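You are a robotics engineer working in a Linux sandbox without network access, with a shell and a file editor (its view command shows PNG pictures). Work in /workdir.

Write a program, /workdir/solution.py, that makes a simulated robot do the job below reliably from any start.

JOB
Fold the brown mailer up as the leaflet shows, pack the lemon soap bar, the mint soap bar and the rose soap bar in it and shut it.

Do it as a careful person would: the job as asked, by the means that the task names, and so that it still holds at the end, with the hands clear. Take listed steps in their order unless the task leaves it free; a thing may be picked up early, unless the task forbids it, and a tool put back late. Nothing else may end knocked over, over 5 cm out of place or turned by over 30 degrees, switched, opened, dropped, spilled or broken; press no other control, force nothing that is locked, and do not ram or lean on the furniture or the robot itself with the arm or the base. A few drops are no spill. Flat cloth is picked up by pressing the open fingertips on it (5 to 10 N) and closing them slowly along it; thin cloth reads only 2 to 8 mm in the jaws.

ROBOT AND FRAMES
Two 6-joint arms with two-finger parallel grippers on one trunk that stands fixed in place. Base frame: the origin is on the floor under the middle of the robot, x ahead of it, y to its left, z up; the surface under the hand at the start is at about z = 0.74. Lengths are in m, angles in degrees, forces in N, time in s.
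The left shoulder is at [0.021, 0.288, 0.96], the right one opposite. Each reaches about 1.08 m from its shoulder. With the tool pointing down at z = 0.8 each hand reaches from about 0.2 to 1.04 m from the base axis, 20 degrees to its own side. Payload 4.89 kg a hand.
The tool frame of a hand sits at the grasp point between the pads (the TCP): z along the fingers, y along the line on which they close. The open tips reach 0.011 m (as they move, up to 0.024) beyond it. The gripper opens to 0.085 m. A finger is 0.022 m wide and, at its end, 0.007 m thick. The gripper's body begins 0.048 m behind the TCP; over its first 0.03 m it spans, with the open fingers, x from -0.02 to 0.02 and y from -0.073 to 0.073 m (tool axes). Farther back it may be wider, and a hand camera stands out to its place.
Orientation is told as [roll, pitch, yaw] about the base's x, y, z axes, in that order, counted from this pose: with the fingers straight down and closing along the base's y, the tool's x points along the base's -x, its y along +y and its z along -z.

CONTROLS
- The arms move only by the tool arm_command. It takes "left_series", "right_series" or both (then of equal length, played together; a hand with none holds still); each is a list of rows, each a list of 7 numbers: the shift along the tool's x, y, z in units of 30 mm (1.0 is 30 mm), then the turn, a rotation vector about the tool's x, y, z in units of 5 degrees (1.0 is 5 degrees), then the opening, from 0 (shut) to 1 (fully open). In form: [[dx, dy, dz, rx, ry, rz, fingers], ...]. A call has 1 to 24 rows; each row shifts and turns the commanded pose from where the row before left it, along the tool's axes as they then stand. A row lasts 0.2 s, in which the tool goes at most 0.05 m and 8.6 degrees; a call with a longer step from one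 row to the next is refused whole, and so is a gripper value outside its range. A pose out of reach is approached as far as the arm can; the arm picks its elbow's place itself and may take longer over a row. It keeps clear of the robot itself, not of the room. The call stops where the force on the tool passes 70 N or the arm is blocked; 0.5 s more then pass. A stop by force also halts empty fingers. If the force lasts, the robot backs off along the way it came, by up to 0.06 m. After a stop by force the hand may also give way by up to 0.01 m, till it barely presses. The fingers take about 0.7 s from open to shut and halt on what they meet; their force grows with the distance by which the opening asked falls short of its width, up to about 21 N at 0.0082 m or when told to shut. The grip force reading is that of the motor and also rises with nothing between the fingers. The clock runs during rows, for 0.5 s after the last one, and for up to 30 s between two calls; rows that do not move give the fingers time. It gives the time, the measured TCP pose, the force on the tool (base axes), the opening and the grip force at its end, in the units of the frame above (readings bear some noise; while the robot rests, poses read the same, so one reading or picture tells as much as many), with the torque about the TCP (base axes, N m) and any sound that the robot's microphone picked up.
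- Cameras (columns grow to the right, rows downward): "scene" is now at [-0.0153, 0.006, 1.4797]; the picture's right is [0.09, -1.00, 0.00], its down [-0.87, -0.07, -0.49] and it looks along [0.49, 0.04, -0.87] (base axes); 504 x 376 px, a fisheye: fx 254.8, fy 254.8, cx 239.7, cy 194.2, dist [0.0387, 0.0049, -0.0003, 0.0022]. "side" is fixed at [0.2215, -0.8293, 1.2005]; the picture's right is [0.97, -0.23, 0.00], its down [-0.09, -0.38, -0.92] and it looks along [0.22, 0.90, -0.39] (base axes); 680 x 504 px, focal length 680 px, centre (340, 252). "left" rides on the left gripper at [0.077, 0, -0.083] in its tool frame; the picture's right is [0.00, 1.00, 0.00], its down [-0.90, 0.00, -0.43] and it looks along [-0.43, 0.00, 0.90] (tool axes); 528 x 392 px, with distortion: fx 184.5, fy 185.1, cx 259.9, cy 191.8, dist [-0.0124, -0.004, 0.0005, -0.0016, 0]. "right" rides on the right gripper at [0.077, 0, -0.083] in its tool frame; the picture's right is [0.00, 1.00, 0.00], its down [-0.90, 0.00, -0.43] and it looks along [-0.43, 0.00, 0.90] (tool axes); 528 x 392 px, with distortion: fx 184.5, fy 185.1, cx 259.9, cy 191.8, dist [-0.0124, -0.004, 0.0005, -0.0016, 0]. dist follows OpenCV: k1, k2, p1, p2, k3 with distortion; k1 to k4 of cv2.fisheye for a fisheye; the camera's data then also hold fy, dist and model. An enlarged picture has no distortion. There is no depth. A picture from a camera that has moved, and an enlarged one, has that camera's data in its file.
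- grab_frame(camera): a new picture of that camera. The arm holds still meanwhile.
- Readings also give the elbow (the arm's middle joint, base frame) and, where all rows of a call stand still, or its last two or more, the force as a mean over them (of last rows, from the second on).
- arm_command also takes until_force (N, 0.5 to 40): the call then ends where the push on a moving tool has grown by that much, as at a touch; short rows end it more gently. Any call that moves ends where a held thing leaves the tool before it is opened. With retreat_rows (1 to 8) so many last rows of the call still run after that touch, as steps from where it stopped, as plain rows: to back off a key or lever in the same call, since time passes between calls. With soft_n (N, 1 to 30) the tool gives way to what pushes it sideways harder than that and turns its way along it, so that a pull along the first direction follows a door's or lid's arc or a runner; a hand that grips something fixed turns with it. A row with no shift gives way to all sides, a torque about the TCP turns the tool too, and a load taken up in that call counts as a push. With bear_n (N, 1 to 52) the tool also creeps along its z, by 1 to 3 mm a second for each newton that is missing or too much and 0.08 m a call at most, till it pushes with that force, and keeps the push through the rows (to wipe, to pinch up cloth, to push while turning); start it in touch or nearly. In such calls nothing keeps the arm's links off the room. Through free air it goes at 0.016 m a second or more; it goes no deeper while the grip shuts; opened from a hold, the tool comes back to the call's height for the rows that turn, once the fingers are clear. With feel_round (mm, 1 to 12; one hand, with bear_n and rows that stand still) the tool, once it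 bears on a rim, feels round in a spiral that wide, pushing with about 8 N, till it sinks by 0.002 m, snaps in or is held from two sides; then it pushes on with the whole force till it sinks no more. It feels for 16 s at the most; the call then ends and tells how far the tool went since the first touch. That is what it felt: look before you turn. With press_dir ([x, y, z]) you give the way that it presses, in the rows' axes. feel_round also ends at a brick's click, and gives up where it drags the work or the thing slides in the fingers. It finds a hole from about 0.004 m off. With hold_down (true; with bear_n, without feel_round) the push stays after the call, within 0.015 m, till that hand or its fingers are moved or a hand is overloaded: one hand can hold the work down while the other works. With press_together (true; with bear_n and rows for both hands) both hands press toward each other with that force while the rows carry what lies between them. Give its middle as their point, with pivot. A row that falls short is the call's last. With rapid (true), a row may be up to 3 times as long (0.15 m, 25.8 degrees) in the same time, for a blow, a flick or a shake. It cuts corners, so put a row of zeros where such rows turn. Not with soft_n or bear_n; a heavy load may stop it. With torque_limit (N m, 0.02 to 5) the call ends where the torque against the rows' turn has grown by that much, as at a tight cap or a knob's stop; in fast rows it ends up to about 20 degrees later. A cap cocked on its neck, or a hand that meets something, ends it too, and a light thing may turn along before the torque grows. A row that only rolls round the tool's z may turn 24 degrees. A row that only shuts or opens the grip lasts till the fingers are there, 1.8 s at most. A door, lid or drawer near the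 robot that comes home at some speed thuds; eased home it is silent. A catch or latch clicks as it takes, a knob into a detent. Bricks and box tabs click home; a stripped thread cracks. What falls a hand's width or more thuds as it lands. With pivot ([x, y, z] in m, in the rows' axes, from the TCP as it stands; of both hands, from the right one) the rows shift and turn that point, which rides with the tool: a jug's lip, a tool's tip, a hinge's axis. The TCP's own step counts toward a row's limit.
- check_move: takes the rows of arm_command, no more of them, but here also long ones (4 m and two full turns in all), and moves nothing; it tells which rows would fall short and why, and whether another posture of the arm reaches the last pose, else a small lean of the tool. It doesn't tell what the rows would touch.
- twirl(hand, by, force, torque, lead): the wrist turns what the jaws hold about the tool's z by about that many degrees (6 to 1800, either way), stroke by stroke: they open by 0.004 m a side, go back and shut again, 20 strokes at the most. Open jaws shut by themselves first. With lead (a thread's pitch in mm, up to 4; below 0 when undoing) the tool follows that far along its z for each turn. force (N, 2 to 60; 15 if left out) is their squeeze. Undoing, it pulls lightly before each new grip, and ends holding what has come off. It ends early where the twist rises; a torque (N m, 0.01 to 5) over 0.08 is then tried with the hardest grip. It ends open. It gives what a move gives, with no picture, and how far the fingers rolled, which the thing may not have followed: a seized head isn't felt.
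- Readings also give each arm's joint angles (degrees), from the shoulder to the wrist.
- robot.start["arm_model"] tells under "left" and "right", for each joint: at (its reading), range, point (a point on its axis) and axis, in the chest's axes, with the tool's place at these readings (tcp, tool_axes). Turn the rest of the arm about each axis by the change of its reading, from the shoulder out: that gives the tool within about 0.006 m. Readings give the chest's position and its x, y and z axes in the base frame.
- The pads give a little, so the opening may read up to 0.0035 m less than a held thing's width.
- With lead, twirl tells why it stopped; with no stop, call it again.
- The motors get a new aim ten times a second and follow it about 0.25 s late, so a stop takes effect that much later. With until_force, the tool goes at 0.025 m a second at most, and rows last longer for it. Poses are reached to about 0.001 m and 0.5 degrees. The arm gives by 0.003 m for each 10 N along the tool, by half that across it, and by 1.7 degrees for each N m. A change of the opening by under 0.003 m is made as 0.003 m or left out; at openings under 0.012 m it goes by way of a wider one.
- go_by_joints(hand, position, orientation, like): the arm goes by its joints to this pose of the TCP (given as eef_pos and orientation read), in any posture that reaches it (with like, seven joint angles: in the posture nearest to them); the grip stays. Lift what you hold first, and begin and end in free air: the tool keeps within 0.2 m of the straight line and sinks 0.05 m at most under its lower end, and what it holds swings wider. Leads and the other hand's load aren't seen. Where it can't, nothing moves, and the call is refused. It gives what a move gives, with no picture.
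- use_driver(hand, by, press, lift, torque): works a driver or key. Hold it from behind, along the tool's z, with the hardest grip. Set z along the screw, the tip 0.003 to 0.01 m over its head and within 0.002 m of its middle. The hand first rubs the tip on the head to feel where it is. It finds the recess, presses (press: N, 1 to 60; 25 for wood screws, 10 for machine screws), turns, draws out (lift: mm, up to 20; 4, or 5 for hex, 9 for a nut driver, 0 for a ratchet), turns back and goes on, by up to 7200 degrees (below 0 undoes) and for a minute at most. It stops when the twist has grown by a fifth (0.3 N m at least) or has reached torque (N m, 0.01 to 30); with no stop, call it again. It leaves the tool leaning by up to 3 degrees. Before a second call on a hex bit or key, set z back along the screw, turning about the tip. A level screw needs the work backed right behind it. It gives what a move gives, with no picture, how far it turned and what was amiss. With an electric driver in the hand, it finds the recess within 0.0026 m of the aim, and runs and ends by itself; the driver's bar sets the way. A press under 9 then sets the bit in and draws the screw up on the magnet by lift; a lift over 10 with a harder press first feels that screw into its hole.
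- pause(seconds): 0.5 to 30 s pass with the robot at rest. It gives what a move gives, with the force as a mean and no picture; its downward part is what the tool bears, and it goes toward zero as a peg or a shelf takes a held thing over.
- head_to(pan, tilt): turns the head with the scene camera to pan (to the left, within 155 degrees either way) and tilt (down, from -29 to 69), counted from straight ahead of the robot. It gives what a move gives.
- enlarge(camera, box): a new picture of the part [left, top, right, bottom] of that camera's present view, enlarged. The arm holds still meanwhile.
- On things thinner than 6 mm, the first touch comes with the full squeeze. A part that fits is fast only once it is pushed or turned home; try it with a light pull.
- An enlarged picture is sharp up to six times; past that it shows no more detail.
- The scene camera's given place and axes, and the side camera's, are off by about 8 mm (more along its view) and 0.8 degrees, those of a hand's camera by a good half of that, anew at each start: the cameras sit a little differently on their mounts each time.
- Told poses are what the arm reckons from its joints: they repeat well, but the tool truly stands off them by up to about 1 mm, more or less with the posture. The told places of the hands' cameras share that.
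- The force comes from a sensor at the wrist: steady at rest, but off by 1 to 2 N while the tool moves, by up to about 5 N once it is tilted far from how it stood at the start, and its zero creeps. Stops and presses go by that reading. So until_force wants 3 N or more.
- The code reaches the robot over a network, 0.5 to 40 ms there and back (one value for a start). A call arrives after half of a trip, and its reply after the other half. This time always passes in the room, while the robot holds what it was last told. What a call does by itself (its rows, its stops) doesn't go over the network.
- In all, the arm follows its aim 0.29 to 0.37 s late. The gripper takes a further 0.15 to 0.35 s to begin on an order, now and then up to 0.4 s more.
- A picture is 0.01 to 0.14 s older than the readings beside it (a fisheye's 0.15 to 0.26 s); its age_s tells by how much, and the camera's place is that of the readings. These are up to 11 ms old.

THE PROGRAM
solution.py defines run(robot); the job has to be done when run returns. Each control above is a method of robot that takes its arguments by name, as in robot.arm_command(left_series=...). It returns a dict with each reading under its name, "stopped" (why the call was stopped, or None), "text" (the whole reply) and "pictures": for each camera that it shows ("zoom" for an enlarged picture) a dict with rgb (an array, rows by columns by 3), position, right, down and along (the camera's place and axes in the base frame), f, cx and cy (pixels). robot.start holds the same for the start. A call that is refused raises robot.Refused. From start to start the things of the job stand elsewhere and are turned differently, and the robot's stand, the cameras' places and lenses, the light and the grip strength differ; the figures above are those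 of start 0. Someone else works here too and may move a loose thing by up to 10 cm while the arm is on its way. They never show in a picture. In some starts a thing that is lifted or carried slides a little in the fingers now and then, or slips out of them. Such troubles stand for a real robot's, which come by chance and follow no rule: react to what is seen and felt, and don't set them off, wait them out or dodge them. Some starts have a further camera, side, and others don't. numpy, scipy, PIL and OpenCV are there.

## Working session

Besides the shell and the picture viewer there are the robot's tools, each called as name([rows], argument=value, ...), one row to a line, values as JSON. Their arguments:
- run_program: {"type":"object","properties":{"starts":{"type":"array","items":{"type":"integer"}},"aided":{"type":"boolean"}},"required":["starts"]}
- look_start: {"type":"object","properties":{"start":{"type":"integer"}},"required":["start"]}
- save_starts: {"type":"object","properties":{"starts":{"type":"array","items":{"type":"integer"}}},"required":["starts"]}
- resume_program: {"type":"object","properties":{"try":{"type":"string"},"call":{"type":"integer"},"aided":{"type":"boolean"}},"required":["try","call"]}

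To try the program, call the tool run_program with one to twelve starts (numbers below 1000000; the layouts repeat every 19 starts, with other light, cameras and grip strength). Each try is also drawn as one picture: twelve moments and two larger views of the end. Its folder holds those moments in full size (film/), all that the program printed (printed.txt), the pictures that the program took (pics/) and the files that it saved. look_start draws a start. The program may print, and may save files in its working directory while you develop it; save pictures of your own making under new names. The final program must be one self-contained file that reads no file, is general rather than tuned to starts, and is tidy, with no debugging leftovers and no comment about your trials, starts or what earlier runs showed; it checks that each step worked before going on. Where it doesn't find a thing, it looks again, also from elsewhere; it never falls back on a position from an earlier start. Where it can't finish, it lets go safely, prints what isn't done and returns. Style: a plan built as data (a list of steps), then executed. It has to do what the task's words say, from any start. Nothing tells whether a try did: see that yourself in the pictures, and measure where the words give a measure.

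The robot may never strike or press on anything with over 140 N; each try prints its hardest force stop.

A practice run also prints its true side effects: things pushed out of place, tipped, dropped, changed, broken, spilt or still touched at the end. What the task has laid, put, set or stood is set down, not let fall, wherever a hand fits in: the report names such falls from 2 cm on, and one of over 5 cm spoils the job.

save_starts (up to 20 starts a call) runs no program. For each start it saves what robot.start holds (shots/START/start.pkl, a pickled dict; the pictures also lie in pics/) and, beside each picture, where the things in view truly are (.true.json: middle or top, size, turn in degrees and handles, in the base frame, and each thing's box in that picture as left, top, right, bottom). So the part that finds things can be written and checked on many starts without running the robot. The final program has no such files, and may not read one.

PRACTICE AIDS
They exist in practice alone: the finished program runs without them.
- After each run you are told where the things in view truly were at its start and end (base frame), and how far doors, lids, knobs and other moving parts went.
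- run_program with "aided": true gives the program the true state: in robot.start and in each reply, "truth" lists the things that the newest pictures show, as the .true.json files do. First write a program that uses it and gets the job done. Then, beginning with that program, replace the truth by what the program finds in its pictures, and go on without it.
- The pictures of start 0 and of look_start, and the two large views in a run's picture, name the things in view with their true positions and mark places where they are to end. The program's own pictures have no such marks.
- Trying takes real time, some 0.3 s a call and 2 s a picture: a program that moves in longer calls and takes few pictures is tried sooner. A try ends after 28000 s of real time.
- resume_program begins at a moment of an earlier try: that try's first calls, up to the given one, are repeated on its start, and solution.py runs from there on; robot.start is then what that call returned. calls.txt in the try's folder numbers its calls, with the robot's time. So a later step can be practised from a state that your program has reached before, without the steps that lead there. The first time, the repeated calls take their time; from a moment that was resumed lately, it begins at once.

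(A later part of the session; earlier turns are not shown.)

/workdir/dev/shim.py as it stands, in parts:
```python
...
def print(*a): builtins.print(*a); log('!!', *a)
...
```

run_program(starts=[210,211,212,213,214,215,216,217,218,219,220,221])

```text
start 210: the program ran to its end; ended at 799 s after 361 calls; force stops 0; side effects: none; picture: runs/086_start210/film.png
truly, at the start (base frame, m): brown mailer middle [0.311, -0.013, 0.741], turned -103.0 degrees; lemon soap bar middle [0.591, 0.251, 0.748], turned 127.0 degrees; brown mailer inside top [0.315, -0.014, 0.743], turned -103.0 degrees; mint soap bar middle [0.36, -0.231, 0.748], turned 160.0 degrees; rose soap bar middle [0.688, -0.286, 0.748], turned -93.0 degrees; filter housing middle [0.565, -0.453, 0.789], turned -90.0 degrees; filter housing middle [0.475, -0.453, 0.789], turned -90.0 degrees; red ringed valve middle [0.45, 0.28, 0.774], turned -90.0 degrees; blue button middle [0.52, 0.28, 0.747], turned -90.0 degrees; filter housing middle [0.385, -0.453, 0.789], turned -90.0 degrees; blue ringed valve middle [0.45, 0.338, 0.774], turned -90.0 degrees; red button middle [0.52, 0.338, 0.747], turned -90.0 degrees; brown mailer right lid wing middle [0.448, -0.152, 0.741], turned to 0.0 degrees (shut 90.0, open 0.0); brown mailer left lid wing middle [0.495, 0.053, 0.741], turned to 0.0 degrees (shut 90.0, open 0.0); brown mailer left back ear middle [0.416, 0.079, 0.741], turned to 0.0 degrees (shut 90.0, open 0.0); brown mailer left inner wall middle [0.354, 0.176, 0.741], turned to -0.0 degrees (shut 90.0, open 0.0)
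truly, at the end (base frame, m): brown mailer middle [0.374, 0.053, 0.741], turned -104.0 degrees; lemon soap bar middle [0.39, 0.105, 0.751], turned -109.0 degrees; brown mailer inside top [0.377, 0.052, 0.743], turned -104.0 degrees; mint soap bar middle [0.364, 0.0, 0.751], turned 79.0 degrees; rose soap bar middle [0.375, 0.053, 0.751], turned -104.0 degrees; blue ringed valve middle [0.45, 0.338, 0.774], turned -90.0 degrees; red ringed valve middle [0.45, 0.28, 0.774], turned -90.0 degrees; filter housing middle [0.385, -0.453, 0.789], turned -90.0 degrees; filter housing middle [0.475, -0.453, 0.789], turned -90.0 degrees; spout ring middle [0.367, 0.305, 0.746], turned -90.0 degrees; valve collar middle [0.355, 0.385, 0.754], turned -90.0 degrees; red button middle [0.52, 0.338, 0.747], turned -90.0 degrees; brown mailer left wall top middle [0.396, 0.141, 0.804], turned to 91.7 degrees (shut 90.0, open 0.0); blue button middle [0.52, 0.28, 0.747], turned -90.0 degrees; filter housing middle [0.565, -0.453, 0.789], turned -90.0 degrees; valve collar middle [0.355, 0.46, 0.754], turned -90.0 degrees
truly, parts that move: brown mailer right lid wing turns from 90 (shut) to 0 (open) degrees: 0 at the start, -0.1 to 147 on the way, 89 at the end; brown mailer left lid wing turns from 90 (shut) to 0 (open) degrees: 0 at the start, 0 to 147.7 on the way, 89 at the end; brown mailer left back ear turns from 90 (shut) to 0 (open) degrees: 0 at the start, -26.9 to 159.7 on the way, 89.5 at the end; brown mailer left inner wall turns from 90 (shut) to 0 (open) degrees: -0 at the start, -0 to 140.1 on the way, 87.7 at the end; brown mailer back wall turns from 90 (shut) to 0 (open) degrees: -0 at the start, -0 to 147.4 on the way, 91.2 at the end; brown mailer lid turns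 from 90 (shut) to 0 (open) degrees: -0 at the start, -11 to 90.8 on the way, 90.8 at the end; brown mailer right back ear turns from 90 (shut) to 0 (open) degrees: 0 at the start, -12.1 to 156.9 on the way, 89.5 at the end; brown mailer left outer wall turns from 90 (shut) to 0 (open) degrees: -0 at the start, -0.2 to 90.4 on the way, 89.6 at the end
Trouble while trying to pack the lemon soap bar: the lemon bar is not between the fingers
The mailer is folded, packed and shut.

start 211: the program ran to its end; ended at 751 s after 338 calls; force stops 0; side effects: none; picture: runs/086_start211/film.png
truly, at the start (base frame, m): brown mailer middle [0.354, -0.003, 0.741], turned -71.0 degrees; lemon soap bar middle [0.534, 0.222, 0.748], turned 70.0 degrees; brown mailer inside top [0.358, -0.001, 0.743], turned -71.0 degrees; mint soap bar middle [0.685, -0.244, 0.748], turned -63.0 degrees; rose soap bar middle [0.548, -0.201, 0.748], turned -34.0 degrees; filter housing middle [0.565, -0.453, 0.789], turned -90.0 degrees; filter housing middle [0.475, -0.453, 0.789], turned -90.0 degrees; blue button middle [0.52, 0.28, 0.747], turned -90.0 degrees; brown mailer right inner wall middle [0.417, -0.186, 0.741], turned to -0.0 degrees (shut 90.0, open 0.0); red ringed valve middle [0.45, 0.28, 0.774], turned -90.0 degrees; red button middle [0.52, 0.338, 0.747], turned -90.0 degrees; brown mailer right lid wing middle [0.544, -0.048, 0.741], turned to 0.0 degrees (shut 90.0, open 0.0); blue ringed valve middle [0.45, 0.338, 0.774], turned -90.0 degrees; brown mailer right wall top middle [0.406, -0.154, 0.741], turned to -0.0 degrees (shut 90.0, open 0.0); brown mailer right back ear middle [0.468, -0.082, 0.741], turned to 0.0 degrees (shut 90.0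, open 0.0); silt cartridge middle [0.56, -0.535, 0.783], turned -90.0 degrees
truly, at the end (base frame, m): brown mailer middle [0.352, 0.003, 0.741], turned -87.0 degrees; lemon soap bar middle [0.354, 0.059, 0.751], turned -93.0 degrees; brown mailer inside top [0.356, 0.003, 0.743], turned -87.0 degrees; mint soap bar middle [0.358, -0.049, 0.751], turned -83.0 degrees; rose soap bar middle [0.353, 0.004, 0.751], turned -89.0 degrees; blue ringed valve middle [0.45, 0.338, 0.774], turned -90.0 degrees; red ringed valve middle [0.45, 0.28, 0.774], turned -90.0 degrees; filter housing middle [0.385, -0.453, 0.789], turned -90.0 degrees; filter housing middle [0.475, -0.453, 0.789], turned -90.0 degrees; spout ring middle [0.367, 0.305, 0.746], turned -90.0 degrees; valve collar middle [0.355, 0.385, 0.754], turned -90.0 degrees; red button middle [0.52, 0.338, 0.747], turned -90.0 degrees; blue button middle [0.52, 0.28, 0.747], turned -90.0 degrees; filter housing middle [0.565, -0.453, 0.789], turned -90.0 degrees; valve collar middle [0.355, 0.46, 0.754], turned -90.0 degrees; carbon cartridge middle [0.4, -0.535, 0.783], turned -90.0 degrees
truly, parts that move: brown mailer right inner wall turns from 90 (shut) to 0 (open) degrees: -0 at the start, -0 to 140.4 on the way, 87 at the end; brown mailer right lid wing turns from 90 (shut) to 0 (open) degrees: 0 at the start, 0 to 148 on the way, 89 at the end; brown mailer right wall top turns from 90 (shut) to 0 (open) degrees: -0 at the start, -0.5 to 94.7 on the way, 92.3 at the end; brown mailer right back ear turns from 90 (shut) to 0 (open) degrees: 0 at the start, -25.8 to 157.7 on the way, 89.9 at the end; brown mailer back wall turns from 90 (shut) to 0 (open) degrees: -0 at the start, -0 to 147.1 on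 the way, 91.2 at the end; brown mailer lid turns from 90 (shut) to 0 (open) degrees: -0 at the start, -11.9 to 90.4 on the way, 90.4 at the end; brown mailer right outer wall turns from 90 (shut) to 0 (open) degrees: -0 at the start, -0.1 to 90.5 on the way, 89.6 at the end; brown mailer left back ear turns from 90 (shut) to 0 (open) degrees: 0 at the start, -25.8 to 158.7 on the way, 89.5 at the end
The mailer is folded, packed and shut.

start 212: the program ran to its end; ended at 753 s after 334 calls; force stops 0; side effects: none; picture: runs/086_start212/film.png
truly, at the start (base frame, m): brown mailer middle [0.451, -0.13, 0.741], turned -90.0 degrees; lemon soap bar middle [0.67, 0.091, 0.748], turned -22.0 degrees; brown mailer inside top [0.455, -0.13, 0.743], turned -90.0 degrees; mint soap bar middle [0.567, -0.361, 0.748], turned -87.0 degrees; rose soap bar middle [0.735, -0.271, 0.748], turned 158.0 degrees; filter housing middle [0.575, -0.453, 0.789], turned -90.0 degrees; filter housing middle [0.665, -0.453, 0.789], turned -90.0 degrees; mineral cartridge middle [0.58, -0.535, 0.783], turned -90.0 degrees; silt cartridge middle [0.66, -0.535, 0.783], turned -90.0 degrees; filter housing middle [0.485, -0.453, 0.789], turned -90.0 degrees; carbon cartridge middle [0.5, -0.535, 0.783], turned -90.0 degrees; brown mailer left lid wing middle [0.614, -0.024, 0.741], turned to 0.0 degrees (shut 90.0, open 0.0); brown mailer left back ear middle [0.532, -0.017, 0.741], turned to 0.0 degrees (shut 90.0, open 0.0); soap parcel leaflet middle [0.854, 0.004, 0.873], turned -86.0 degrees; brown mailer lid middle [0.615, -0.129, 0.741], turned to -0.0 degrees (shut 90.0, open 0.0); brown mailer left wall top middle [0.45, 0.03, 0.741], turned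 to -0.0 degrees (shut 90.0, open 0.0)
truly, at the end (base frame, m): brown mailer middle [0.448, -0.098, 0.741], turned -74.0 degrees; lemon soap bar middle [0.438, -0.045, 0.751], turned -77.0 degrees; brown mailer inside top [0.452, -0.097, 0.743], turned -74.0 degrees; mint soap bar middle [0.469, -0.151, 0.751], turned -68.0 degrees; rose soap bar middle [0.451, -0.098, 0.751], turned 107.0 degrees; brown mailer right wall top middle [0.473, -0.185, 0.805], turned to 90.3 degrees (shut 90.0, open 0.0); valve collar middle [0.455, 0.385, 0.754], turned -90.0 degrees; filter housing middle [0.485, -0.453, 0.789], turned -90.0 degrees; spout ring middle [0.467, 0.305, 0.746], turned -90.0 degrees; brown mailer right front ear middle [0.445, -0.193, 0.772], turned to 89.7 degrees (shut 90.0, open 0.0); brown mailer right outer wall middle [0.474, -0.188, 0.773], turned to 89.6 degrees (shut 90.0, open 0.0); brown mailer right lid wing middle [0.473, -0.177, 0.779], turned to 90.2 degrees (shut 90.0, open 0.0); blue ringed valve middle [0.55, 0.338, 0.774], turned -90.0 degrees; brown mailer right inner wall middle [0.472, -0.181, 0.774], turned to 89.0 degrees (shut 90.0, open 0.0); red ringed valve middle [0.55, 0.28, 0.774], turned -90.0 degrees; brown mailer right back ear middle [0.501, -0.177, 0.771], turned to 90.0 degrees (shut 90.0, open 0.0)
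truly, parts that move: brown mailer left lid wing turns from 90 (shut) to 0 (open) degrees: 0 at the start, -0.9 to 150.2 on the way, 89.1 at the end; brown mailer left back ear turns from 90 (shut) to 0 (open) degrees: 0 at the start, -22.7 to 155.1 on the way, 89.5 at the end; brown mailer lid turns from 90 (shut) to 0 (open) degrees: -0 at the start, -12 to 91.5 on the way, 91.5 at the end; brown mailer left wall top turns from 90 (shut) to 0 (open) degrees: -0 at the start, -0.6 to 91.3 on the way, 88.3 at the end; brown mailer right inner wall turns from 90 (shut) to 0 (open) degrees: -0 at the start, -0 to 140 on the way, 89 at the end; brown mailer right wall top turns from 90 (shut) to 0 (open) degrees: -0 at the start, -0 to 92 on the way, 90.3 at the end; brown mailer right outer wall turns from 90 (shut) to 0 (open) degrees: -0 at the start, -0.1 to 90.5 on the way, 89.6 at the end; brown mailer right front ear turns from 90 (shut) to 0 (open) degrees: -0 at the start, -42.8 to 151.7 on the way, 89.7 at the end
The mailer is folded, packed and shut.

start 213: the program ran to its end; ended at 727 s after 334 calls; force stops 0; side effects: none; picture: runs/086_start213/film.png
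truly, at the start (base frame, m): brown mailer middle [0.363, 0.05, 0.741], turned -74.0 degrees; lemon soap bar middle [0.64, 0.225, 0.748], turned 0.0 degrees; brown mailer inside top [0.367, 0.051, 0.743], turned -74.0 degrees; mint soap bar middle [0.515, -0.118, 0.748], turned 145.0 degrees; rose soap bar middle [0.641, -0.025, 0.748], turned 5.0 degrees; red ringed valve middle [0.5, 0.38, 0.774], turned -90.0 degrees; blue button middle [0.57, 0.38, 0.747], turned -90.0 degrees; blue ringed valve middle [0.5, 0.438, 0.774], turned -90.0 degrees; red button middle [0.57, 0.438, 0.747], turned -90.0 degrees; spout ring middle [0.417, 0.405, 0.746], turned -90.0 degrees; brown mailer left lid wing middle [0.492, 0.196, 0.741], turned to 0.0 degrees (shut 90.0, open 0.0); filter housing middle [0.615, -0.353, 0.789], turned -90.0 degrees; filter housing middle [0.525, -0.353, 0.789], turned -90.0 degrees; brown mailer right lid wing middle [0.55, -0.006, 0.741], turned to 0.0 degrees (shut 90.0, open 0.0); soap parcel leaflet middle [0.803, -0.004, 0.873], turned -89.0 degrees; valve collar middle [0.405, 0.485, 0.754], turned -90.0 degrees
truly, at the end (base frame, m): brown mailer middle [0.391, 0.069, 0.741], turned -83.0 degrees; lemon soap bar middle [0.392, 0.123, 0.751], turned 91.0 degrees; brown mailer inside top [0.395, 0.069, 0.743], turned -83.0 degrees; mint soap bar middle [0.4, 0.016, 0.751], turned 100.0 degrees; rose soap bar middle [0.393, 0.069, 0.751], turned 96.0 degrees; filter housing middle [0.435, -0.353, 0.789], turned -90.0 degrees; filter housing middle [0.525, -0.353, 0.789], turned -90.0 degrees; carbon cartridge middle [0.45, -0.435, 0.783], turned -90.0 degrees; red ringed valve middle [0.5, 0.38, 0.774], turned -90.0 degrees; brown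 mailer left wall top middle [0.38, 0.158, 0.805], turned to 86.8 degrees (shut 90.0, open 0.0); spout ring middle [0.417, 0.405, 0.746], turned -90.0 degrees; mineral cartridge middle [0.53, -0.435, 0.783], turned -90.0 degrees; blue ringed valve middle [0.5, 0.438, 0.774], turned -90.0 degrees; brown mailer left back ear middle [0.408, 0.162, 0.771], turned to 89.5 degrees (shut 90.0, open 0.0); brown mailer left outer wall middle [0.38, 0.162, 0.773], turned to 89.6 degrees (shut 90.0, open 0.0); brown mailer left lid wing middle [0.382, 0.151, 0.781], turned to 89.0 degrees (shut 90.0, open 0.0)
truly, parts that move: brown mailer left lid wing turns from 90 (shut) to 0 (open) degrees: 0 at the start, 0 to 146.3 on the way, 89 at the end; brown mailer right lid wing turns from 90 (shut) to 0 (open) degrees: 0 at the start, 0 to 147.1 on the way, 89 at the end; brown mailer left inner wall turns from 90 (shut) to 0 (open) degrees: -0 at the start, -0 to 140.1 on the way, 92.6 at the end; brown mailer left back ear turns from 90 (shut) to 0 (open) degrees: 0 at the start, -25.7 to 160.7 on the way, 89.5 at the end; brown mailer back wall turns from 90 (shut) to 0 (open) degrees: -0 at the start, -0 to 147 on the way, 91.1 at the end; brown mailer lid turns from 90 (shut) to 0 (open) degrees: -0 at the start, -11.5 to 89.8 on the way, 89.8 at the end; brown mailer left outer wall turns from 90 (shut) to 0 (open) degrees: -0 at the start, -0.1 to 90.5 on the way, 89.6 at the end; brown mailer right back ear turns from 90 (shut) to 0 (open) degrees: 0 at the start, -25.7 to 158.7 on the way, 89.9 at the end
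The mailer is folded, packed and shut.

start 214: the program ran to its end; ended at 793 s after 363 calls; force stops 0; side effects: none; picture: runs/086_start214/film.png
truly, at the start (base frame, m): brown mailer middle [0.362, 0.02, 0.741], turned -64.0 degrees; lemon soap bar middle [0.55, 0.266, 0.748], turned 154.0 degrees; brown mailer inside top [0.365, 0.022, 0.743], turned -64.0 degrees; mint soap bar middle [0.448, -0.294, 0.748], turned 42.0 degrees; rose soap bar middle [0.656, -0.163, 0.748], turned 132.0 degrees; filter housing middle [0.565, -0.403, 0.789], turned -90.0 degrees; soap parcel leaflet middle [0.756, 0.124, 0.873], turned -95.0 degrees; silt cartridge middle [0.56, -0.485, 0.783], turned -90.0 degrees; filter housing middle [0.475, -0.403, 0.789], turned -90.0 degrees; mineral cartridge middle [0.48, -0.485, 0.783], turned -90.0 degrees; brown mailer tuck flap middle [0.58, 0.125, 0.741], turned to -0.0 degrees (shut 90.0, open 0.0); brown mailer lid middle [0.51, 0.091, 0.741], turned to -0.0 degrees (shut 90.0, open 0.0); filter housing middle [0.385, -0.403, 0.789], turned -90.0 degrees; blue button middle [0.52, 0.33, 0.747], turned -90.0 degrees; brown mailer left lid wing middle [0.464, 0.186, 0.741], turned to 0.0 degrees (shut 90.0, open 0.0); carbon cartridge middle [0.4, -0.485, 0.783], turned -90.0 degrees
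truly, at the end (base frame, m): brown mailer middle [0.354, 0.003, 0.741], turned -87.0 degrees; lemon soap bar middle [0.357, 0.056, 0.751], turned 88.0 degrees; brown mailer inside top [0.358, 0.003, 0.743], turned -87.0 degrees; mint soap bar middle [0.363, -0.049, 0.751], turned 97.0 degrees; rose soap bar middle [0.358, 0.003, 0.751], turned 94.0 degrees; filter housing middle [0.385, -0.403, 0.789], turned -90.0 degrees; filter housing middle [0.475, -0.403, 0.789], turned -90.0 degrees; red ringed valve middle [0.45, 0.33, 0.774], turned -90.0 degrees; blue ringed valve middle [0.45, 0.388, 0.774], turned -90.0 degrees; spout ring middle [0.367, 0.355, 0.746], turned -90.0 degrees; filter housing middle [0.565, -0.403, 0.789], turned -90.0 degrees; blue button middle [0.52, 0.33, 0.747], turned -90.0 degrees; carbon cartridge middle [0.4, -0.485, 0.783], turned -90.0 degrees; valve collar middle [0.355, 0.435, 0.754], turned -90.0 degrees; red button middle [0.52, 0.388, 0.747], turned -90.0 degrees; mineral cartridge middle [0.48, -0.485, 0.783], turned -90.0 degrees
truly, parts that move: brown mailer tuck flap turns from 90 (shut) to 0 (open) degrees: -0 at the start, -54.1 to 120.2 on the way, 90.1 at the end; brown mailer lid turns from 90 (shut) to 0 (open) degrees: -0 at the start, -11.8 to 89.6 on the way, 89.5 at the end; brown mailer left lid wing turns from 90 (shut) to 0 (open) degrees: 0 at the start, -1.6 to 152.7 on the way, 89.5 at the end; brown mailer back wall turns from 90 (shut) to 0 (open) degrees: -0 at the start, -0 to 145.6 on the way, 91 at the end; brown mailer left back ear turns from 90 (shut) to 0 (open) degrees: 0 at the start, -21.7 to 158.1 on the way, 89.5 at the end; brown mailer right back ear turns from 90 (shut) to 0 (open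) degrees: 0 at the start, -21.7 to 159.1 on the way, 90 at the end; brown mailer left outer wall turns from 90 (shut) to 0 (open) degrees: -0 at the start, -0 to 90.5 on the way, 89.6 at the end; brown mailer front wall turns from 90 (shut) to 0 (open) degrees: 0 at the start, 0 to 151.5 on the way, 89.4 at the end
Trouble while trying to pack the lemon soap bar: stopped in row 5 (left hand): the held thing left the tool
Trouble while trying to pack the lemon soap bar: stopped in row 17 (left hand): the held thing left the tool
The mailer is folded, packed and shut.

start 215: the program ran to its end; ended at 757 s after 338 calls; force stops 0; side effects: none; picture: runs/086_start215/film.png
truly, at the start (base frame, m): brown mailer middle [0.309, -0.051, 0.741], turned -78.0 degrees; lemon soap bar middle [0.509, 0.186, 0.748], turned 135.0 degrees; brown mailer inside top [0.313, -0.051, 0.743], turned -78.0 degrees; mint soap bar middle [0.564, -0.347, 0.748], turned -62.0 degrees; rose soap bar middle [0.514, -0.198, 0.748], turned -113.0 degrees; filter housing middle [0.475, -0.453, 0.789], turned -90.0 degrees; filter housing middle [0.565, -0.453, 0.789], turned -90.0 degrees; filter housing middle [0.385, -0.453, 0.789], turned -90.0 degrees; brown mailer tuck flap middle [0.546, 0.0, 0.741], turned to -0.0 degrees (shut 90.0, open 0.0); brown mailer left lid wing middle [0.447, 0.086, 0.741], turned to 0.0 degrees (shut 90.0, open 0.0); brown mailer lid middle [0.47, -0.016, 0.741], turned to -0.0 degrees (shut 90.0, open 0.0); mineral cartridge middle [0.48, -0.535, 0.783], turned -90.0 degrees; silt cartridge middle [0.56, -0.535, 0.783], turned -90.0 degrees; blue button middle [0.52, 0.28, 0.747], turned -90.0 degrees; carbon cartridge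 middle [0.4, -0.535, 0.783], turned -90.0 degrees; red ringed valve middle [0.45, 0.28, 0.774], turned -90.0 degrees
truly, at the end (base frame, m): brown mailer middle [0.35, -0.014, 0.741], turned -89.0 degrees; lemon soap bar middle [0.353, 0.039, 0.751], turned -93.0 degrees; brown mailer inside top [0.354, -0.014, 0.743], turned -89.0 degrees; mint soap bar middle [0.355, -0.066, 0.751], turned -85.0 degrees; rose soap bar middle [0.353, -0.014, 0.751], turned 90.0 degrees; blue ringed valve middle [0.45, 0.338, 0.774], turned -90.0 degrees; red ringed valve middle [0.45, 0.28, 0.774], turned -90.0 degrees; filter housing middle [0.385, -0.453, 0.789], turned -90.0 degrees; filter housing middle [0.475, -0.453, 0.789], turned -90.0 degrees; spout ring middle [0.367, 0.305, 0.746], turned -90.0 degrees; valve collar middle [0.355, 0.385, 0.754], turned -90.0 degrees; red button middle [0.52, 0.338, 0.747], turned -90.0 degrees; blue button middle [0.52, 0.28, 0.747], turned -90.0 degrees; filter housing middle [0.565, -0.453, 0.789], turned -90.0 degrees; valve collar middle [0.355, 0.46, 0.754], turned -90.0 degrees; brown mailer right wall top middle [0.352, -0.104, 0.805], turned to 86.8 degrees (shut 90.0, open 0.0)
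truly, parts that move: brown mailer tuck flap turns from 90 (shut) to 0 (open) degrees: -0 at the start, -53 to 117.5 on the way, 89.6 at the end; brown mailer left lid wing turns from 90 (shut) to 0 (open) degrees: 0 at the start, -1.2 to 151.3 on the way, 89 at the end; brown mailer lid turns from 90 (shut) to 0 (open) degrees: -0 at the start, -12.4 to 90 on the way, 90 at the end; brown mailer right inner wall turns from 90 (shut) to 0 (open) degrees: -0 at the start, -0 to 139.9 on the way, 92.6 at the end; brown mailer back wall turns from 90 (shut) to 0 (open) degrees: -0 at the start, -0.1 to 146.9 on the way, 91.1 at the end; brown mailer left back ear turns from 90 (shut) to 0 (open) degrees: 0 at the start, -25.2 to 153.7 on the way, 89.5 at the end; brown mailer right back ear turns from 90 (shut) to 0 (open) degrees: 0 at the start, -25.2 to 154.1 on the way, 89.5 at the end; brown mailer front wall turns from 90 (shut) to 0 (open) degrees: 0 at the start, 0 to 151.9 on the way, 89.2 at the end
The mailer is folded, packed and shut.

start 216: the program ran to its end; ended at 809 s after 363 calls; force stops 0; side effects: none; picture: runs/086_start216/film.png
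truly, at the start (base frame, m): brown mailer middle [0.367, -0.056, 0.741], turned -85.0 degrees; lemon soap bar middle [0.651, 0.232, 0.748], turned -114.0 degrees; brown mailer inside top [0.371, -0.056, 0.743], turned -85.0 degrees; mint soap bar middle [0.606, -0.249, 0.748], turned 68.0 degrees; rose soap bar middle [0.659, -0.151, 0.748], turned -148.0 degrees; filter housing middle [0.525, -0.403, 0.789], turned -90.0 degrees; filter housing middle [0.615, -0.403, 0.789], turned -90.0 degrees; filter housing middle [0.435, -0.403, 0.789], turned -90.0 degrees; mineral cartridge middle [0.53, -0.485, 0.783], turned -90.0 degrees; silt cartridge middle [0.61, -0.485, 0.783], turned -90.0 degrees; carbon cartridge middle [0.45, -0.485, 0.783], turned -90.0 degrees; blue button middle [0.57, 0.33, 0.747], turned -90.0 degrees; brown mailer right lid wing middle [0.54, -0.147, 0.741], turned to 0.0 degrees (shut 90.0, open 0.0); red ringed valve middle [0.5, 0.33, 0.774], turned -90.0 degrees; red button middle [0.57, 0.388, 0.747], turned -90.0 degrees; brown mailer right back ear middle [0.458, -0.161, 0.741], turned to 0.0 degrees (shut 90.0, open 0.0)
truly, at the end (base frame, m): brown mailer middle [0.4, -0.036, 0.741], turned -85.0 degrees; lemon soap bar middle [0.4, 0.018, 0.751], turned -88.0 degrees; brown mailer inside top [0.404, -0.036, 0.743], turned -85.0 degrees; mint soap bar middle [0.409, -0.089, 0.751], turned 98.0 degrees; rose soap bar middle [0.406, -0.036, 0.751], turned 96.0 degrees; filter housing middle [0.435, -0.403, 0.789], turned -90.0 degrees; filter housing middle [0.525, -0.403, 0.789], turned -90.0 degrees; red ringed valve middle [0.5, 0.33, 0.774], turned -90.0 degrees; spout ring middle [0.417, 0.355, 0.746], turned -90.0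 degrees; blue ringed valve middle [0.5, 0.388, 0.774], turned -90.0 degrees; valve collar middle [0.405, 0.435, 0.754], turned -90.0 degrees; carbon cartridge middle [0.45, -0.485, 0.783], turned -90.0 degrees; brown mailer right wall top middle [0.408, -0.126, 0.804], turned to 90.7 degrees (shut 90.0, open 0.0); blue button middle [0.57, 0.33, 0.747], turned -90.0 degrees; mineral cartridge middle [0.53, -0.485, 0.783], turned -90.0 degrees; brown mailer right outer wall middle [0.409, -0.129, 0.773], turned to 89.6 degrees (shut 90.0, open 0.0)
truly, parts that move: brown mailer right lid wing turns from 90 (shut) to 0 (open) degrees: 0 at the start, 0 to 147 on the way, 89 at the end; brown mailer right back ear turns from 90 (shut) to 0 (open) degrees: 0 at the start, -27.5 to 156.8 on the way, 89.5 at the end; brown mailer right inner wall turns from 90 (shut) to 0 (open) degrees: -0 at the start, -0 to 139.9 on the way, 88.7 at the end; brown mailer right wall top turns from 90 (shut) to 0 (open) degrees: -0 at the start, -0 to 93.4 on the way, 90.7 at the end; brown mailer right outer wall turns from 90 (shut) to 0 (open) degrees: -0 at the start, -0 to 90.5 on the way, 89.6 at the end; brown mailer back wall turns from 90 (shut) to 0 (open) degrees: -0 at the start, -0 to 147.6 on the way, 91.1 at the end; brown mailer lid turns from 90 (shut) to 0 (open) degrees: -0 at the start, -11.9 to 90.8 on the way, 90.8 at the end; brown mailer left back ear turns from 90 (shut) to 0 (open) degrees: 0 at the start, -27.5 to 159.4 on the way, 89.5 at the end
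Trouble while trying to pack the rose soap bar: the rose bar is not between the fingers
The mailer is folded, packed and shut.

start 217: the program ran to its end; ended at 755 s after 335 calls; force stops 0; side effects: none; picture: runs/086_start217/film.png
truly, at the start (base frame, m): brown mailer middle [0.479, 0.045, 0.741], turned -100.0 degrees; lemon soap bar middle [0.625, 0.221, 0.748], turned 118.0 degrees; brown mailer inside top [0.483, 0.045, 0.743], turned -100.0 degrees; mint soap bar middle [0.617, -0.168, 0.748], turned 23.0 degrees; rose soap bar middle [0.715, -0.137, 0.748], turned -175.0 degrees; filter housing middle [0.535, -0.303, 0.789], turned -90.0 degrees; filter housing middle [0.625, -0.303, 0.789], turned -90.0 degrees; filter housing middle [0.715, -0.303, 0.789], turned -90.0 degrees; carbon cartridge middle [0.55, -0.385, 0.783], turned -90.0 degrees; mineral cartridge middle [0.63, -0.385, 0.783], turned -90.0 degrees; red ringed valve middle [0.6, 0.43, 0.774], turned -90.0 degrees; silt cartridge middle [0.71, -0.385, 0.783], turned -90.0 degrees; blue button middle [0.67, 0.43, 0.747], turned -90.0 degrees; brown mailer right inner wall middle [0.445, -0.145, 0.741], turned to -0.0 degrees (shut 90.0, open 0.0); brown mailer right lid wing middle [0.622, -0.087, 0.741], turned to 0.0 degrees (shut 90.0, open 0.0); brown mailer right back ear middle [0.539, -0.08, 0.741], turned to 0.0 degrees (shut 90.0, open 0.0)
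truly, at the end (base frame, m): brown mailer middle [0.488, 0.062, 0.741], turned -95.0 degrees; lemon soap bar middle [0.498, 0.116, 0.751], turned -100.0 degrees; brown mailer inside top [0.492, 0.061, 0.743], turned -95.0 degrees; mint soap bar middle [0.486, 0.008, 0.751], turned 89.0 degrees; rose soap bar middle [0.491, 0.06, 0.751], turned -94.0 degrees; filter housing middle [0.535, -0.303, 0.789], turned -90.0 degrees; carbon cartridge middle [0.55, -0.385, 0.783], turned -90.0 degrees; brown mailer left wall top middle [0.496, 0.151, 0.804], turned to 90.6 degrees (shut 90.0, open 0.0); brown mailer left front ear middle [0.467, 0.154, 0.772], turned to 89.4 degrees (shut 90.0, open 0.0); brown mailer left outer wall middle [0.496, 0.155, 0.773], turned to 89.6 degrees (shut 90.0, open 0.0); filter housing middle [0.625, -0.303, 0.789], turned -90.0 degrees; brown mailer left lid wing middle [0.496, 0.143, 0.781], turned to 89.2 degrees (shut 90.0, open 0.0); brown mailer left inner wall middle [0.496, 0.148, 0.774], turned to 88.7 degrees (shut 90.0, open 0.0); spout ring middle [0.517, 0.455, 0.746], turned -90.0 degrees; brown mailer left back ear middle [0.524, 0.149, 0.771], turned to 89.5 degrees (shut 90.0, open 0.0); housing seal middle [0.483, -0.502, 0.755], turned -90.0 degrees
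truly, parts that move: brown mailer right inner wall turns from 90 (shut) to 0 (open) degrees: -0 at the start, -0 to 140.3 on the way, 88.1 at the end; brown mailer right lid wing turns from 90 (shut) to 0 (open) degrees: 0 at the start, 0 to 149.3 on the way, 89 at the end; brown mailer right back ear turns from 90 (shut) to 0 (open) degrees: 0 at the start, -22.8 to 158.2 on the way, 90 at the end; brown mailer left inner wall turns from 90 (shut) to 0 (open) degrees: -0 at the start, -0 to 139.7 on the way, 88.7 at the end; brown mailer left wall top turns from 90 (shut) to 0 (open) degrees: -0 at the start, -0.1 to 93.7 on the way, 90.6 at the end; brown mailer left front ear turns from 90 (shut) to 0 (open) degrees: -0 at the start, -45.4 to 151.2 on the way, 89.4 at the end; brown mailer left outer wall turns from 90 (shut) to 0 (open) degrees: -0 at the start, -0.1 to 90.5 on the way, 89.6 at the end; brown mailer back wall turns from 90 (shut) to 0 (open) degrees: -0 at the start, -0 to 146 on the way, 91.1 at the end
The mailer is folded, packed and shut.

start 218: the program ran to its end; ended at 769 s after 354 calls; force stops 0; side effects: none; picture: runs/086_start218/film.png
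truly, at the start (base frame, m): brown mailer middle [0.486, 0.008, 0.741], turned -114.0 degrees; lemon soap bar middle [0.711, 0.223, 0.748], turned 141.0 degrees; brown mailer inside top [0.49, 0.006, 0.743], turned -114.0 degrees; mint soap bar middle [0.532, -0.198, 0.748], turned 70.0 degrees; rose soap bar middle [0.688, -0.221, 0.748], turned 111.0 degrees; filter housing middle [0.665, -0.353, 0.789], turned -90.0 degrees; silt cartridge middle [0.66, -0.435, 0.783], turned -90.0 degrees; filter housing middle [0.575, -0.353, 0.789], turned -90.0 degrees; mineral cartridge middle [0.58, -0.435, 0.783], turned -90.0 degrees; brown mailer left inner wall middle [0.566, 0.185, 0.741], turned to -0.0 degrees (shut 90.0, open 0.0); brown mailer left wall top middle [0.552, 0.154, 0.741], turned to -0.0 degrees (shut 90.0, open 0.0); filter housing middle [0.485, -0.353, 0.789], turned -90.0 degrees; brown mailer left front ear middle [0.458, 0.144, 0.741], turned to -0.0 degrees (shut 90.0, open 0.0); brown mailer left outer wall middle [0.538, 0.122, 0.741], turned to -0.0 degrees (shut 90.0, open 0.0); carbon cartridge middle [0.5, -0.435, 0.783], turned -90.0 degrees; red ringed valve middle [0.55, 0.38, 0.774], turned -90.0 degrees
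truly, at the end (base frame, m): brown mailer middle [0.489, 0.009, 0.741], turned -115.0 degrees; lemon soap bar middle [0.516, 0.06, 0.751], turned 61.0 degrees; brown mailer inside top [0.492, 0.008, 0.743], turned -115.0 degrees; mint soap bar middle [0.47, -0.042, 0.751], turned 70.0 degrees; rose soap bar middle [0.493, 0.009, 0.751], turned 65.0 degrees; filter housing middle [0.485, -0.353, 0.789], turned -90.0 degrees; carbon cartridge middle [0.5, -0.435, 0.783], turned -90.0 degrees; filter housing middle [0.571, -0.357, 0.789], turned -84.0 degrees; spout ring middle [0.467, 0.405, 0.746], turned -90.0 degrees; red ringed valve middle [0.55, 0.38, 0.774], turned -90.0 degrees; mineral cartridge middle [0.58, -0.435, 0.783], turned -90.0 degrees; valve collar middle [0.455, 0.485, 0.754], turned -90.0 degrees; blue ringed valve middle [0.55, 0.438, 0.774], turned -90.0 degrees; brown mailer right wall top middle [0.451, -0.072, 0.805], turned to 89.7 degrees (shut 90.0, open 0.0); brown mailer left wall top middle [0.527, 0.091, 0.804], turned to 90.8 degrees (shut 90.0, open 0.0); filter housing middle [0.665, -0.353, 0.789], turned -90.0 degrees
truly, parts that move: brown mailer left inner wall turns from 90 (shut) to 0 (open) degrees: -0 at the start, -0 to 139.7 on the way, 88.6 at the end; brown mailer left wall top turns from 90 (shut) to 0 (open) degrees: -0 at the start, -0.5 to 93.4 on the way, 90.8 at the end; brown mailer left front ear turns from 90 (shut) to 0 (open) degrees: -0 at the start, -40.8 to 151.9 on the way, 89.4 at the end; brown mailer left outer wall turns from 90 (shut) to 0 (open) degrees: -0 at the start, -0 to 90.5 on the way, 89.6 at the end; brown mailer right inner wall turns from 90 (shut) to 0 (open) degrees: -0 at the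 start, -0 to 139.8 on the way, 89.7 at the end; brown mailer right wall top turns from 90 (shut) to 0 (open) degrees: -0 at the start, -0 to 92.8 on the way, 89.7 at the end; brown mailer back wall turns from 90 (shut) to 0 (open) degrees: -0 at the start, -0.1 to 147.4 on the way, 91 at the end; brown mailer left back ear turns from 90 (shut) to 0 (open) degrees: 0 at the start, -26.7 to 158.4 on the way, 89.5 at the end
Trouble while trying to pack the rose soap bar: stopped in row 10 (right hand): the held thing left the tool
The mailer is folded, packed and shut.

start 219: the program ran to its end; ended at 756 s after 333 calls; force stops 0; side effects: none; picture: runs/086_start219/film.png
truly, at the start (base frame, m): brown mailer middle [0.423, 0.16, 0.741], turned -79.0 degrees; lemon soap bar middle [0.667, 0.362, 0.748], turned -83.0 degrees; brown mailer inside top [0.427, 0.161, 0.743], turned -79.0 degrees; mint soap bar middle [0.638, -0.159, 0.748], turned -54.0 degrees; rose soap bar middle [0.664, 0.032, 0.748], turned -51.0 degrees; red ringed valve middle [0.55, 0.43, 0.774], turned -90.0 degrees; brown mailer left lid wing middle [0.563, 0.296, 0.741], turned to 0.0 degrees (shut 90.0, open 0.0); brown mailer left back ear middle [0.481, 0.287, 0.741], turned to 0.0 degrees (shut 90.0, open 0.0); blue ringed valve middle [0.55, 0.488, 0.774], turned -90.0 degrees; blue button middle [0.62, 0.43, 0.747], turned -90.0 degrees; spout ring middle [0.467, 0.455, 0.746], turned -90.0 degrees; brown mailer left wall top middle [0.391, 0.317, 0.741], turned to -0.0 degrees (shut 90.0, open 0.0); brown mailer left inner wall middle [0.384, 0.35, 0.741], turned to -0.0 degrees (shut 90.0, open 0.0); brown mailer left outer wall middle [0.398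, 0.283, 0.741], turned to -0.0 degrees (shut 90.0, open 0.0); brown mailer lid middle [0.584, 0.193, 0.741], turned to -0.0 degrees (shut 90.0, open 0.0); red button middle [0.62, 0.488, 0.747], turned -90.0 degrees
truly, at the end (base frame, m): brown mailer middle [0.438, 0.156, 0.741], turned -87.0 degrees; lemon soap bar middle [0.439, 0.21, 0.751], turned -90.0 degrees; brown mailer inside top [0.442, 0.156, 0.743], turned -87.0 degrees; mint soap bar middle [0.446, 0.105, 0.751], turned -82.0 degrees; rose soap bar middle [0.439, 0.158, 0.751], turned -86.0 degrees; brown mailer left wall top middle [0.432, 0.246, 0.804], turned to 91.3 degrees (shut 90.0, open 0.0); filter housing middle [0.485, -0.303, 0.789], turned -90.0 degrees; brown mailer left lid wing middle [0.434, 0.238, 0.78], turned to 89.0 degrees (shut 90.0, open 0.0); brown mailer left outer wall middle [0.432, 0.249, 0.773], turned to 89.6 degrees (shut 90.0, open 0.0); brown mailer left inner wall middle [0.433, 0.242, 0.774], turned to 88.1 degrees (shut 90.0, open 0.0); carbon cartridge middle [0.5, -0.385, 0.783], turned -90.0 degrees; brown mailer left front ear middle [0.403, 0.244, 0.772], turned to 89.4 degrees (shut 90.0, open 0.0); brown mailer left back ear middle [0.461, 0.247, 0.771], turned to 89.5 degrees (shut 90.0, open 0.0); filter housing middle [0.575, -0.303, 0.789], turned -90.0 degrees; brown mailer lid middle [0.438, 0.156, 0.803], turned to 90.2 degrees (shut 90.0, open 0.0); mineral cartridge middle [0.58, -0.385, 0.783], turned -90.0 degrees
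truly, parts that move: brown mailer left lid wing turns from 90 (shut) to 0 (open) degrees: 0 at the start, 0 to 145.6 on the way, 89 at the end; brown mailer left back ear turns from 90 (shut) to 0 (open) degrees: 0 at the start, -26 to 158.6 on the way, 89.5 at the end; brown mailer left wall top turns from 90 (shut) to 0 (open) degrees: -0 at the start, -0 to 93.9 on the way, 91.3 at the end; brown mailer left inner wall turns from 90 (shut) to 0 (open) degrees: -0 at the start, -0 to 140.4 on the way, 88.1 at the end; brown mailer left outer wall turns from 90 (shut) to 0 (open) degrees: -0 at the start, -0 to 90.5 on the way, 89.6 at the end; brown mailer lid turns from 90 (shut) to 0 (open) degrees: -0 at the start, -12 to 90.2 on the way, 90.2 at the end; brown mailer left front ear turns from 90 (shut) to 0 (open) degrees: -0 at the start, -47.8 to 151.2 on the way, 89.4 at the end; brown mailer back wall turns from 90 (shut) to 0 (open) degrees: -0 at the start, -0 to 147.1 on the way, 91.1 at the end
The mailer is folded, packed and shut.

start 220: the program ran to its end; ended at 746 s after 333 calls; force stops 0; side effects: none; picture: runs/086_start220/film.png
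truly, at the start (base frame, m): brown mailer middle [0.441, -0.025, 0.741], turned -116.0 degrees; lemon soap bar middle [0.629, 0.205, 0.748], turned 73.0 degrees; brown mailer inside top [0.444, -0.026, 0.743], turned -116.0 degrees; mint soap bar middle [0.482, -0.285, 0.748], turned -65.0 degrees; rose soap bar middle [0.627, -0.265, 0.748], turned 149.0 degrees; filter housing middle [0.615, -0.453, 0.789], turned -90.0 degrees; filter housing middle [0.525, -0.453, 0.789], turned -90.0 degrees; brown mailer left wall top middle [0.51, 0.12, 0.741], turned to -0.0 degrees (shut 90.0, open 0.0); brown mailer left inner wall middle [0.525, 0.15, 0.741], turned to -0.0 degrees (shut 90.0, open 0.0); brown mailer left outer wall middle [0.495, 0.088, 0.741], turned to -0.0 degrees (shut 90.0, open 0.0); brown mailer left back ear middle [0.563, 0.042, 0.741], turned to 0.0 degrees (shut 90.0, open 0.0); silt cartridge middle [0.61, -0.535, 0.783], turned -90.0 degrees; brown mailer left lid wing middle [0.634, -0.001, 0.741], turned to 0.0 degrees (shut 90.0, open 0.0); brown mailer left front ear middle [0.416, 0.112, 0.741], turned to -0.0 degrees (shut 90.0, open 0.0); filter housing middle [0.435, -0.453, 0.789], turned -90.0 degrees; red ringed valve middle [0.5, 0.28, 0.774], turned -90.0 degrees
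truly, at the end (base frame, m): brown mailer middle [0.422, -0.006, 0.741], turned -107.0 degrees; lemon soap bar middle [0.445, 0.047, 0.751], turned 68.0 degrees; brown mailer inside top [0.425, -0.008, 0.743], turned -107.0 degrees; mint soap bar middle [0.41, -0.062, 0.751], turned -102.0 degrees; rose soap bar middle [0.425, -0.007, 0.751], turned 73.0 degrees; filter housing middle [0.435, -0.453, 0.789], turned -90.0 degrees; valve collar middle [0.405, 0.385, 0.754], turned -90.0 degrees; blue ringed valve middle [0.5, 0.338, 0.774], turned -90.0 degrees; spout ring middle [0.417, 0.305, 0.746], turned -90.0 degrees; red ringed valve middle [0.5, 0.28, 0.774], turned -90.0 degrees; filter housing middle [0.525, -0.453, 0.789], turned -90.0 degrees; valve collar middle [0.405, 0.46, 0.754], turned -90.0 degrees; red button middle [0.57, 0.338, 0.747], turned -90.0 degrees; blue button middle [0.57, 0.28, 0.747], turned -90.0 degrees; brown mailer right wall top middle [0.395, -0.093, 0.804], turned to 91.6 degrees (shut 90.0, open 0.0); carbon cartridge middle [0.45, -0.535, 0.783], turned -90.0 degrees
truly, parts that move: brown mailer left wall top turns from 90 (shut) to 0 (open) degrees: -0 at the start, -0.6 to 94.2 on the way, 92.1 at the end; brown mailer left inner wall turns from 90 (shut) to 0 (open) degrees: -0 at the start, -0 to 140.3 on the way, 87.3 at the end; brown mailer left outer wall turns from 90 (shut) to 0 (open) degrees: -0 at the start, -0.2 to 90.5 on the way, 89.6 at the end; brown mailer left back ear turns from 90 (shut) to 0 (open) degrees: 0 at the start, -26.5 to 160.3 on the way, 89.5 at the end; brown mailer left lid wing turns from 90 (shut) to 0 (open) degrees: 0 at the start, 0 to 146.7 on the way, 89 at the end; brown mailer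 left front ear turns from 90 (shut) to 0 (open) degrees: -0 at the start, -44.5 to 152.3 on the way, 89.4 at the end; brown mailer right inner wall turns from 90 (shut) to 0 (open) degrees: -0 at the start, -0 to 139.8 on the way, 87.7 at the end; brown mailer right wall top turns from 90 (shut) to 0 (open) degrees: -0 at the start, -0 to 93.7 on the way, 91.6 at the end
The mailer is folded, packed and shut.

start 221: the program ran to its end; ended at 738 s after 338 calls; force stops 0; side effects: none; picture: runs/086_start221/film.png
truly, at the start (base frame, m): brown mailer middle [0.383, -0.044, 0.741], turned -76.0 degrees; lemon soap bar middle [0.396, 0.257, 0.748], turned -85.0 degrees; brown mailer inside top [0.387, -0.043, 0.743], turned -76.0 degrees; mint soap bar middle [0.542, -0.233, 0.748], turned 41.0 degrees; rose soap bar middle [0.647, -0.197, 0.748], turned 76.0 degrees; filter housing middle [0.615, -0.403, 0.789], turned -90.0 degrees; filter housing middle [0.525, -0.403, 0.789], turned -90.0 degrees; silt cartridge middle [0.61, -0.485, 0.783], turned -90.0 degrees; mineral cartridge middle [0.53, -0.485, 0.783], turned -90.0 degrees; filter housing middle [0.435, -0.403, 0.789], turned -90.0 degrees; carbon cartridge middle [0.45, -0.485, 0.783], turned -90.0 degrees; brown mailer left lid wing middle [0.516, 0.099, 0.741], turned to 0.0 degrees (shut 90.0, open 0.0); soap parcel leaflet middle [0.825, 0.075, 0.873], turned -88.0 degrees; red ringed valve middle [0.5, 0.33, 0.774], turned -90.0 degrees; blue button middle [0.57, 0.33, 0.747], turned -90.0 degrees; brown mailer tuck flap middle [0.618, 0.016, 0.741], turned to -0.0 degrees (shut 90.0, open 0.0)
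truly, at the end (base frame, m): brown mailer middle [0.387, -0.039, 0.741], turned -75.0 degrees; lemon soap bar middle [0.379, 0.016, 0.751], turned -79.0 degrees; brown mailer inside top [0.391, -0.038, 0.743], turned -75.0 degrees; mint soap bar middle [0.409, -0.091, 0.751], turned -69.0 degrees; rose soap bar middle [0.391, -0.038, 0.751], turned 106.0 degrees; filter housing middle [0.435, -0.403, 0.789], turned -90.0 degrees; filter housing middle [0.525, -0.403, 0.789], turned -90.0 degrees; red ringed valve middle [0.5, 0.33, 0.774], turned -90.0 degrees; spout ring middle [0.417, 0.355, 0.746], turned -90.0 degrees; blue ringed valve middle [0.5, 0.388, 0.774], turned -90.0 degrees; valve collar middle [0.405, 0.435, 0.754], turned -90.0 degrees; carbon cartridge middle [0.45, -0.485, 0.783], turned -90.0 degrees; brown mailer right wall top middle [0.411, -0.126, 0.804], turned to 91.6 degrees (shut 90.0, open 0.0); blue button middle [0.57, 0.33, 0.747], turned -90.0 degrees; mineral cartridge middle [0.53, -0.485, 0.783], turned -90.0 degrees; filter housing middle [0.615, -0.403, 0.789], turned -90.0 degrees
truly, parts that move: brown mailer left lid wing turns from 90 (shut) to 0 (open) degrees: 0 at the start, 0 to 145.2 on the way, 89 at the end; brown mailer tuck flap turns from 90 (shut) to 0 (open) degrees: -0 at the start, -50.1 to 120.2 on the way, 90.3 at the end; brown mailer right inner wall turns from 90 (shut) to 0 (open) degrees: -0 at the start, -0 to 140.7 on the way, 87.7 at the end; brown mailer right wall top turns from 90 (shut) to 0 (open) degrees: -0 at the start, -0.5 to 93.7 on the way, 91.6 at the end; brown mailer back wall turns from 90 (shut) to 0 (open) degrees: -0 at the start, -0 to 147.3 on the way, 91.1 at the end; brown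 mailer left back ear turns from 90 (shut) to 0 (open) degrees: 0 at the start, -26.4 to 159.1 on the way, 89.5 at the end; brown mailer lid turns from 90 (shut) to 0 (open) degrees: -0 at the start, -11.4 to 89.4 on the way, 89.4 at the end; brown mailer right back ear turns from 90 (shut) to 0 (open) degrees: 0 at the start, -26.4 to 159.8 on the way, 90 at the end
Trouble while trying to pack the lemon soap bar: the lemon bar is not between the fingers
The mailer is folded, packed and shut.
```

```bash
cd /workdir && ls runs/086_start218/film runs/086_start218/pics | head -40 | tr '\n' ' '; cat dev/mont.py; python3 - <<'EOF'
from PIL import Image
im = Image.open('/workdir/runs/086_start218/film.png'); print(im.size)
EOF
```

```text
runs/086_start218/film: 00_0s.png 01_26s.png 02_62s.png 03_86s.png 04_121s.png 05_176s.png 06_224s.png 07_331s.png 08_413s.png 09_511s.png 10_705s.png 11_769s.png  runs/086_start218/pics: 000_left.json 000_left.png 000_right.json 000_right.png 000_scene.json 000_scene.png 000_side.json 000_side.png 004_scene.json 004_scene.png 011_right.json 011_right.png 015_right.json 015_right.png 018_right.json 018_right.png 023_left.json 023_left.png 027_left.json 027_left.png 030_left.json 030_left.png 034_scene.json 034_scene.png 035_zoom.json import sys,glob
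from PIL import Image, ImageDraw
def mont(files,out,cols=3,size=None):
    ims=[Image.open(f).convert('RGB') for f in files]
    w=size or max(i.size[0] for i in ims)
    ims=[i.resize((w,int(i.size[1]*w/i.size[0])),Image.LANCZOS) for i in ims]
    h=max(i.size[1] for i in ims)
    M=Image.new('RGB',(cols*w,((len(ims)+cols-1)//cols)*h))
    for k,(i,f) in enumerate(zip(ims,files)):
        ImageDraw.Draw(i).text((3,3),f.split('/')[-1],fill=(255,255,0))
        M.paste(i,((k%cols)*w,(k//cols)*h))
    M.save(out)
if __name__=='__main__':
    mont(sys.argv[4:],sys.argv[1],int(sys.argv[2]),int(sys.argv[3]) or None)
(1280, 1000)
```

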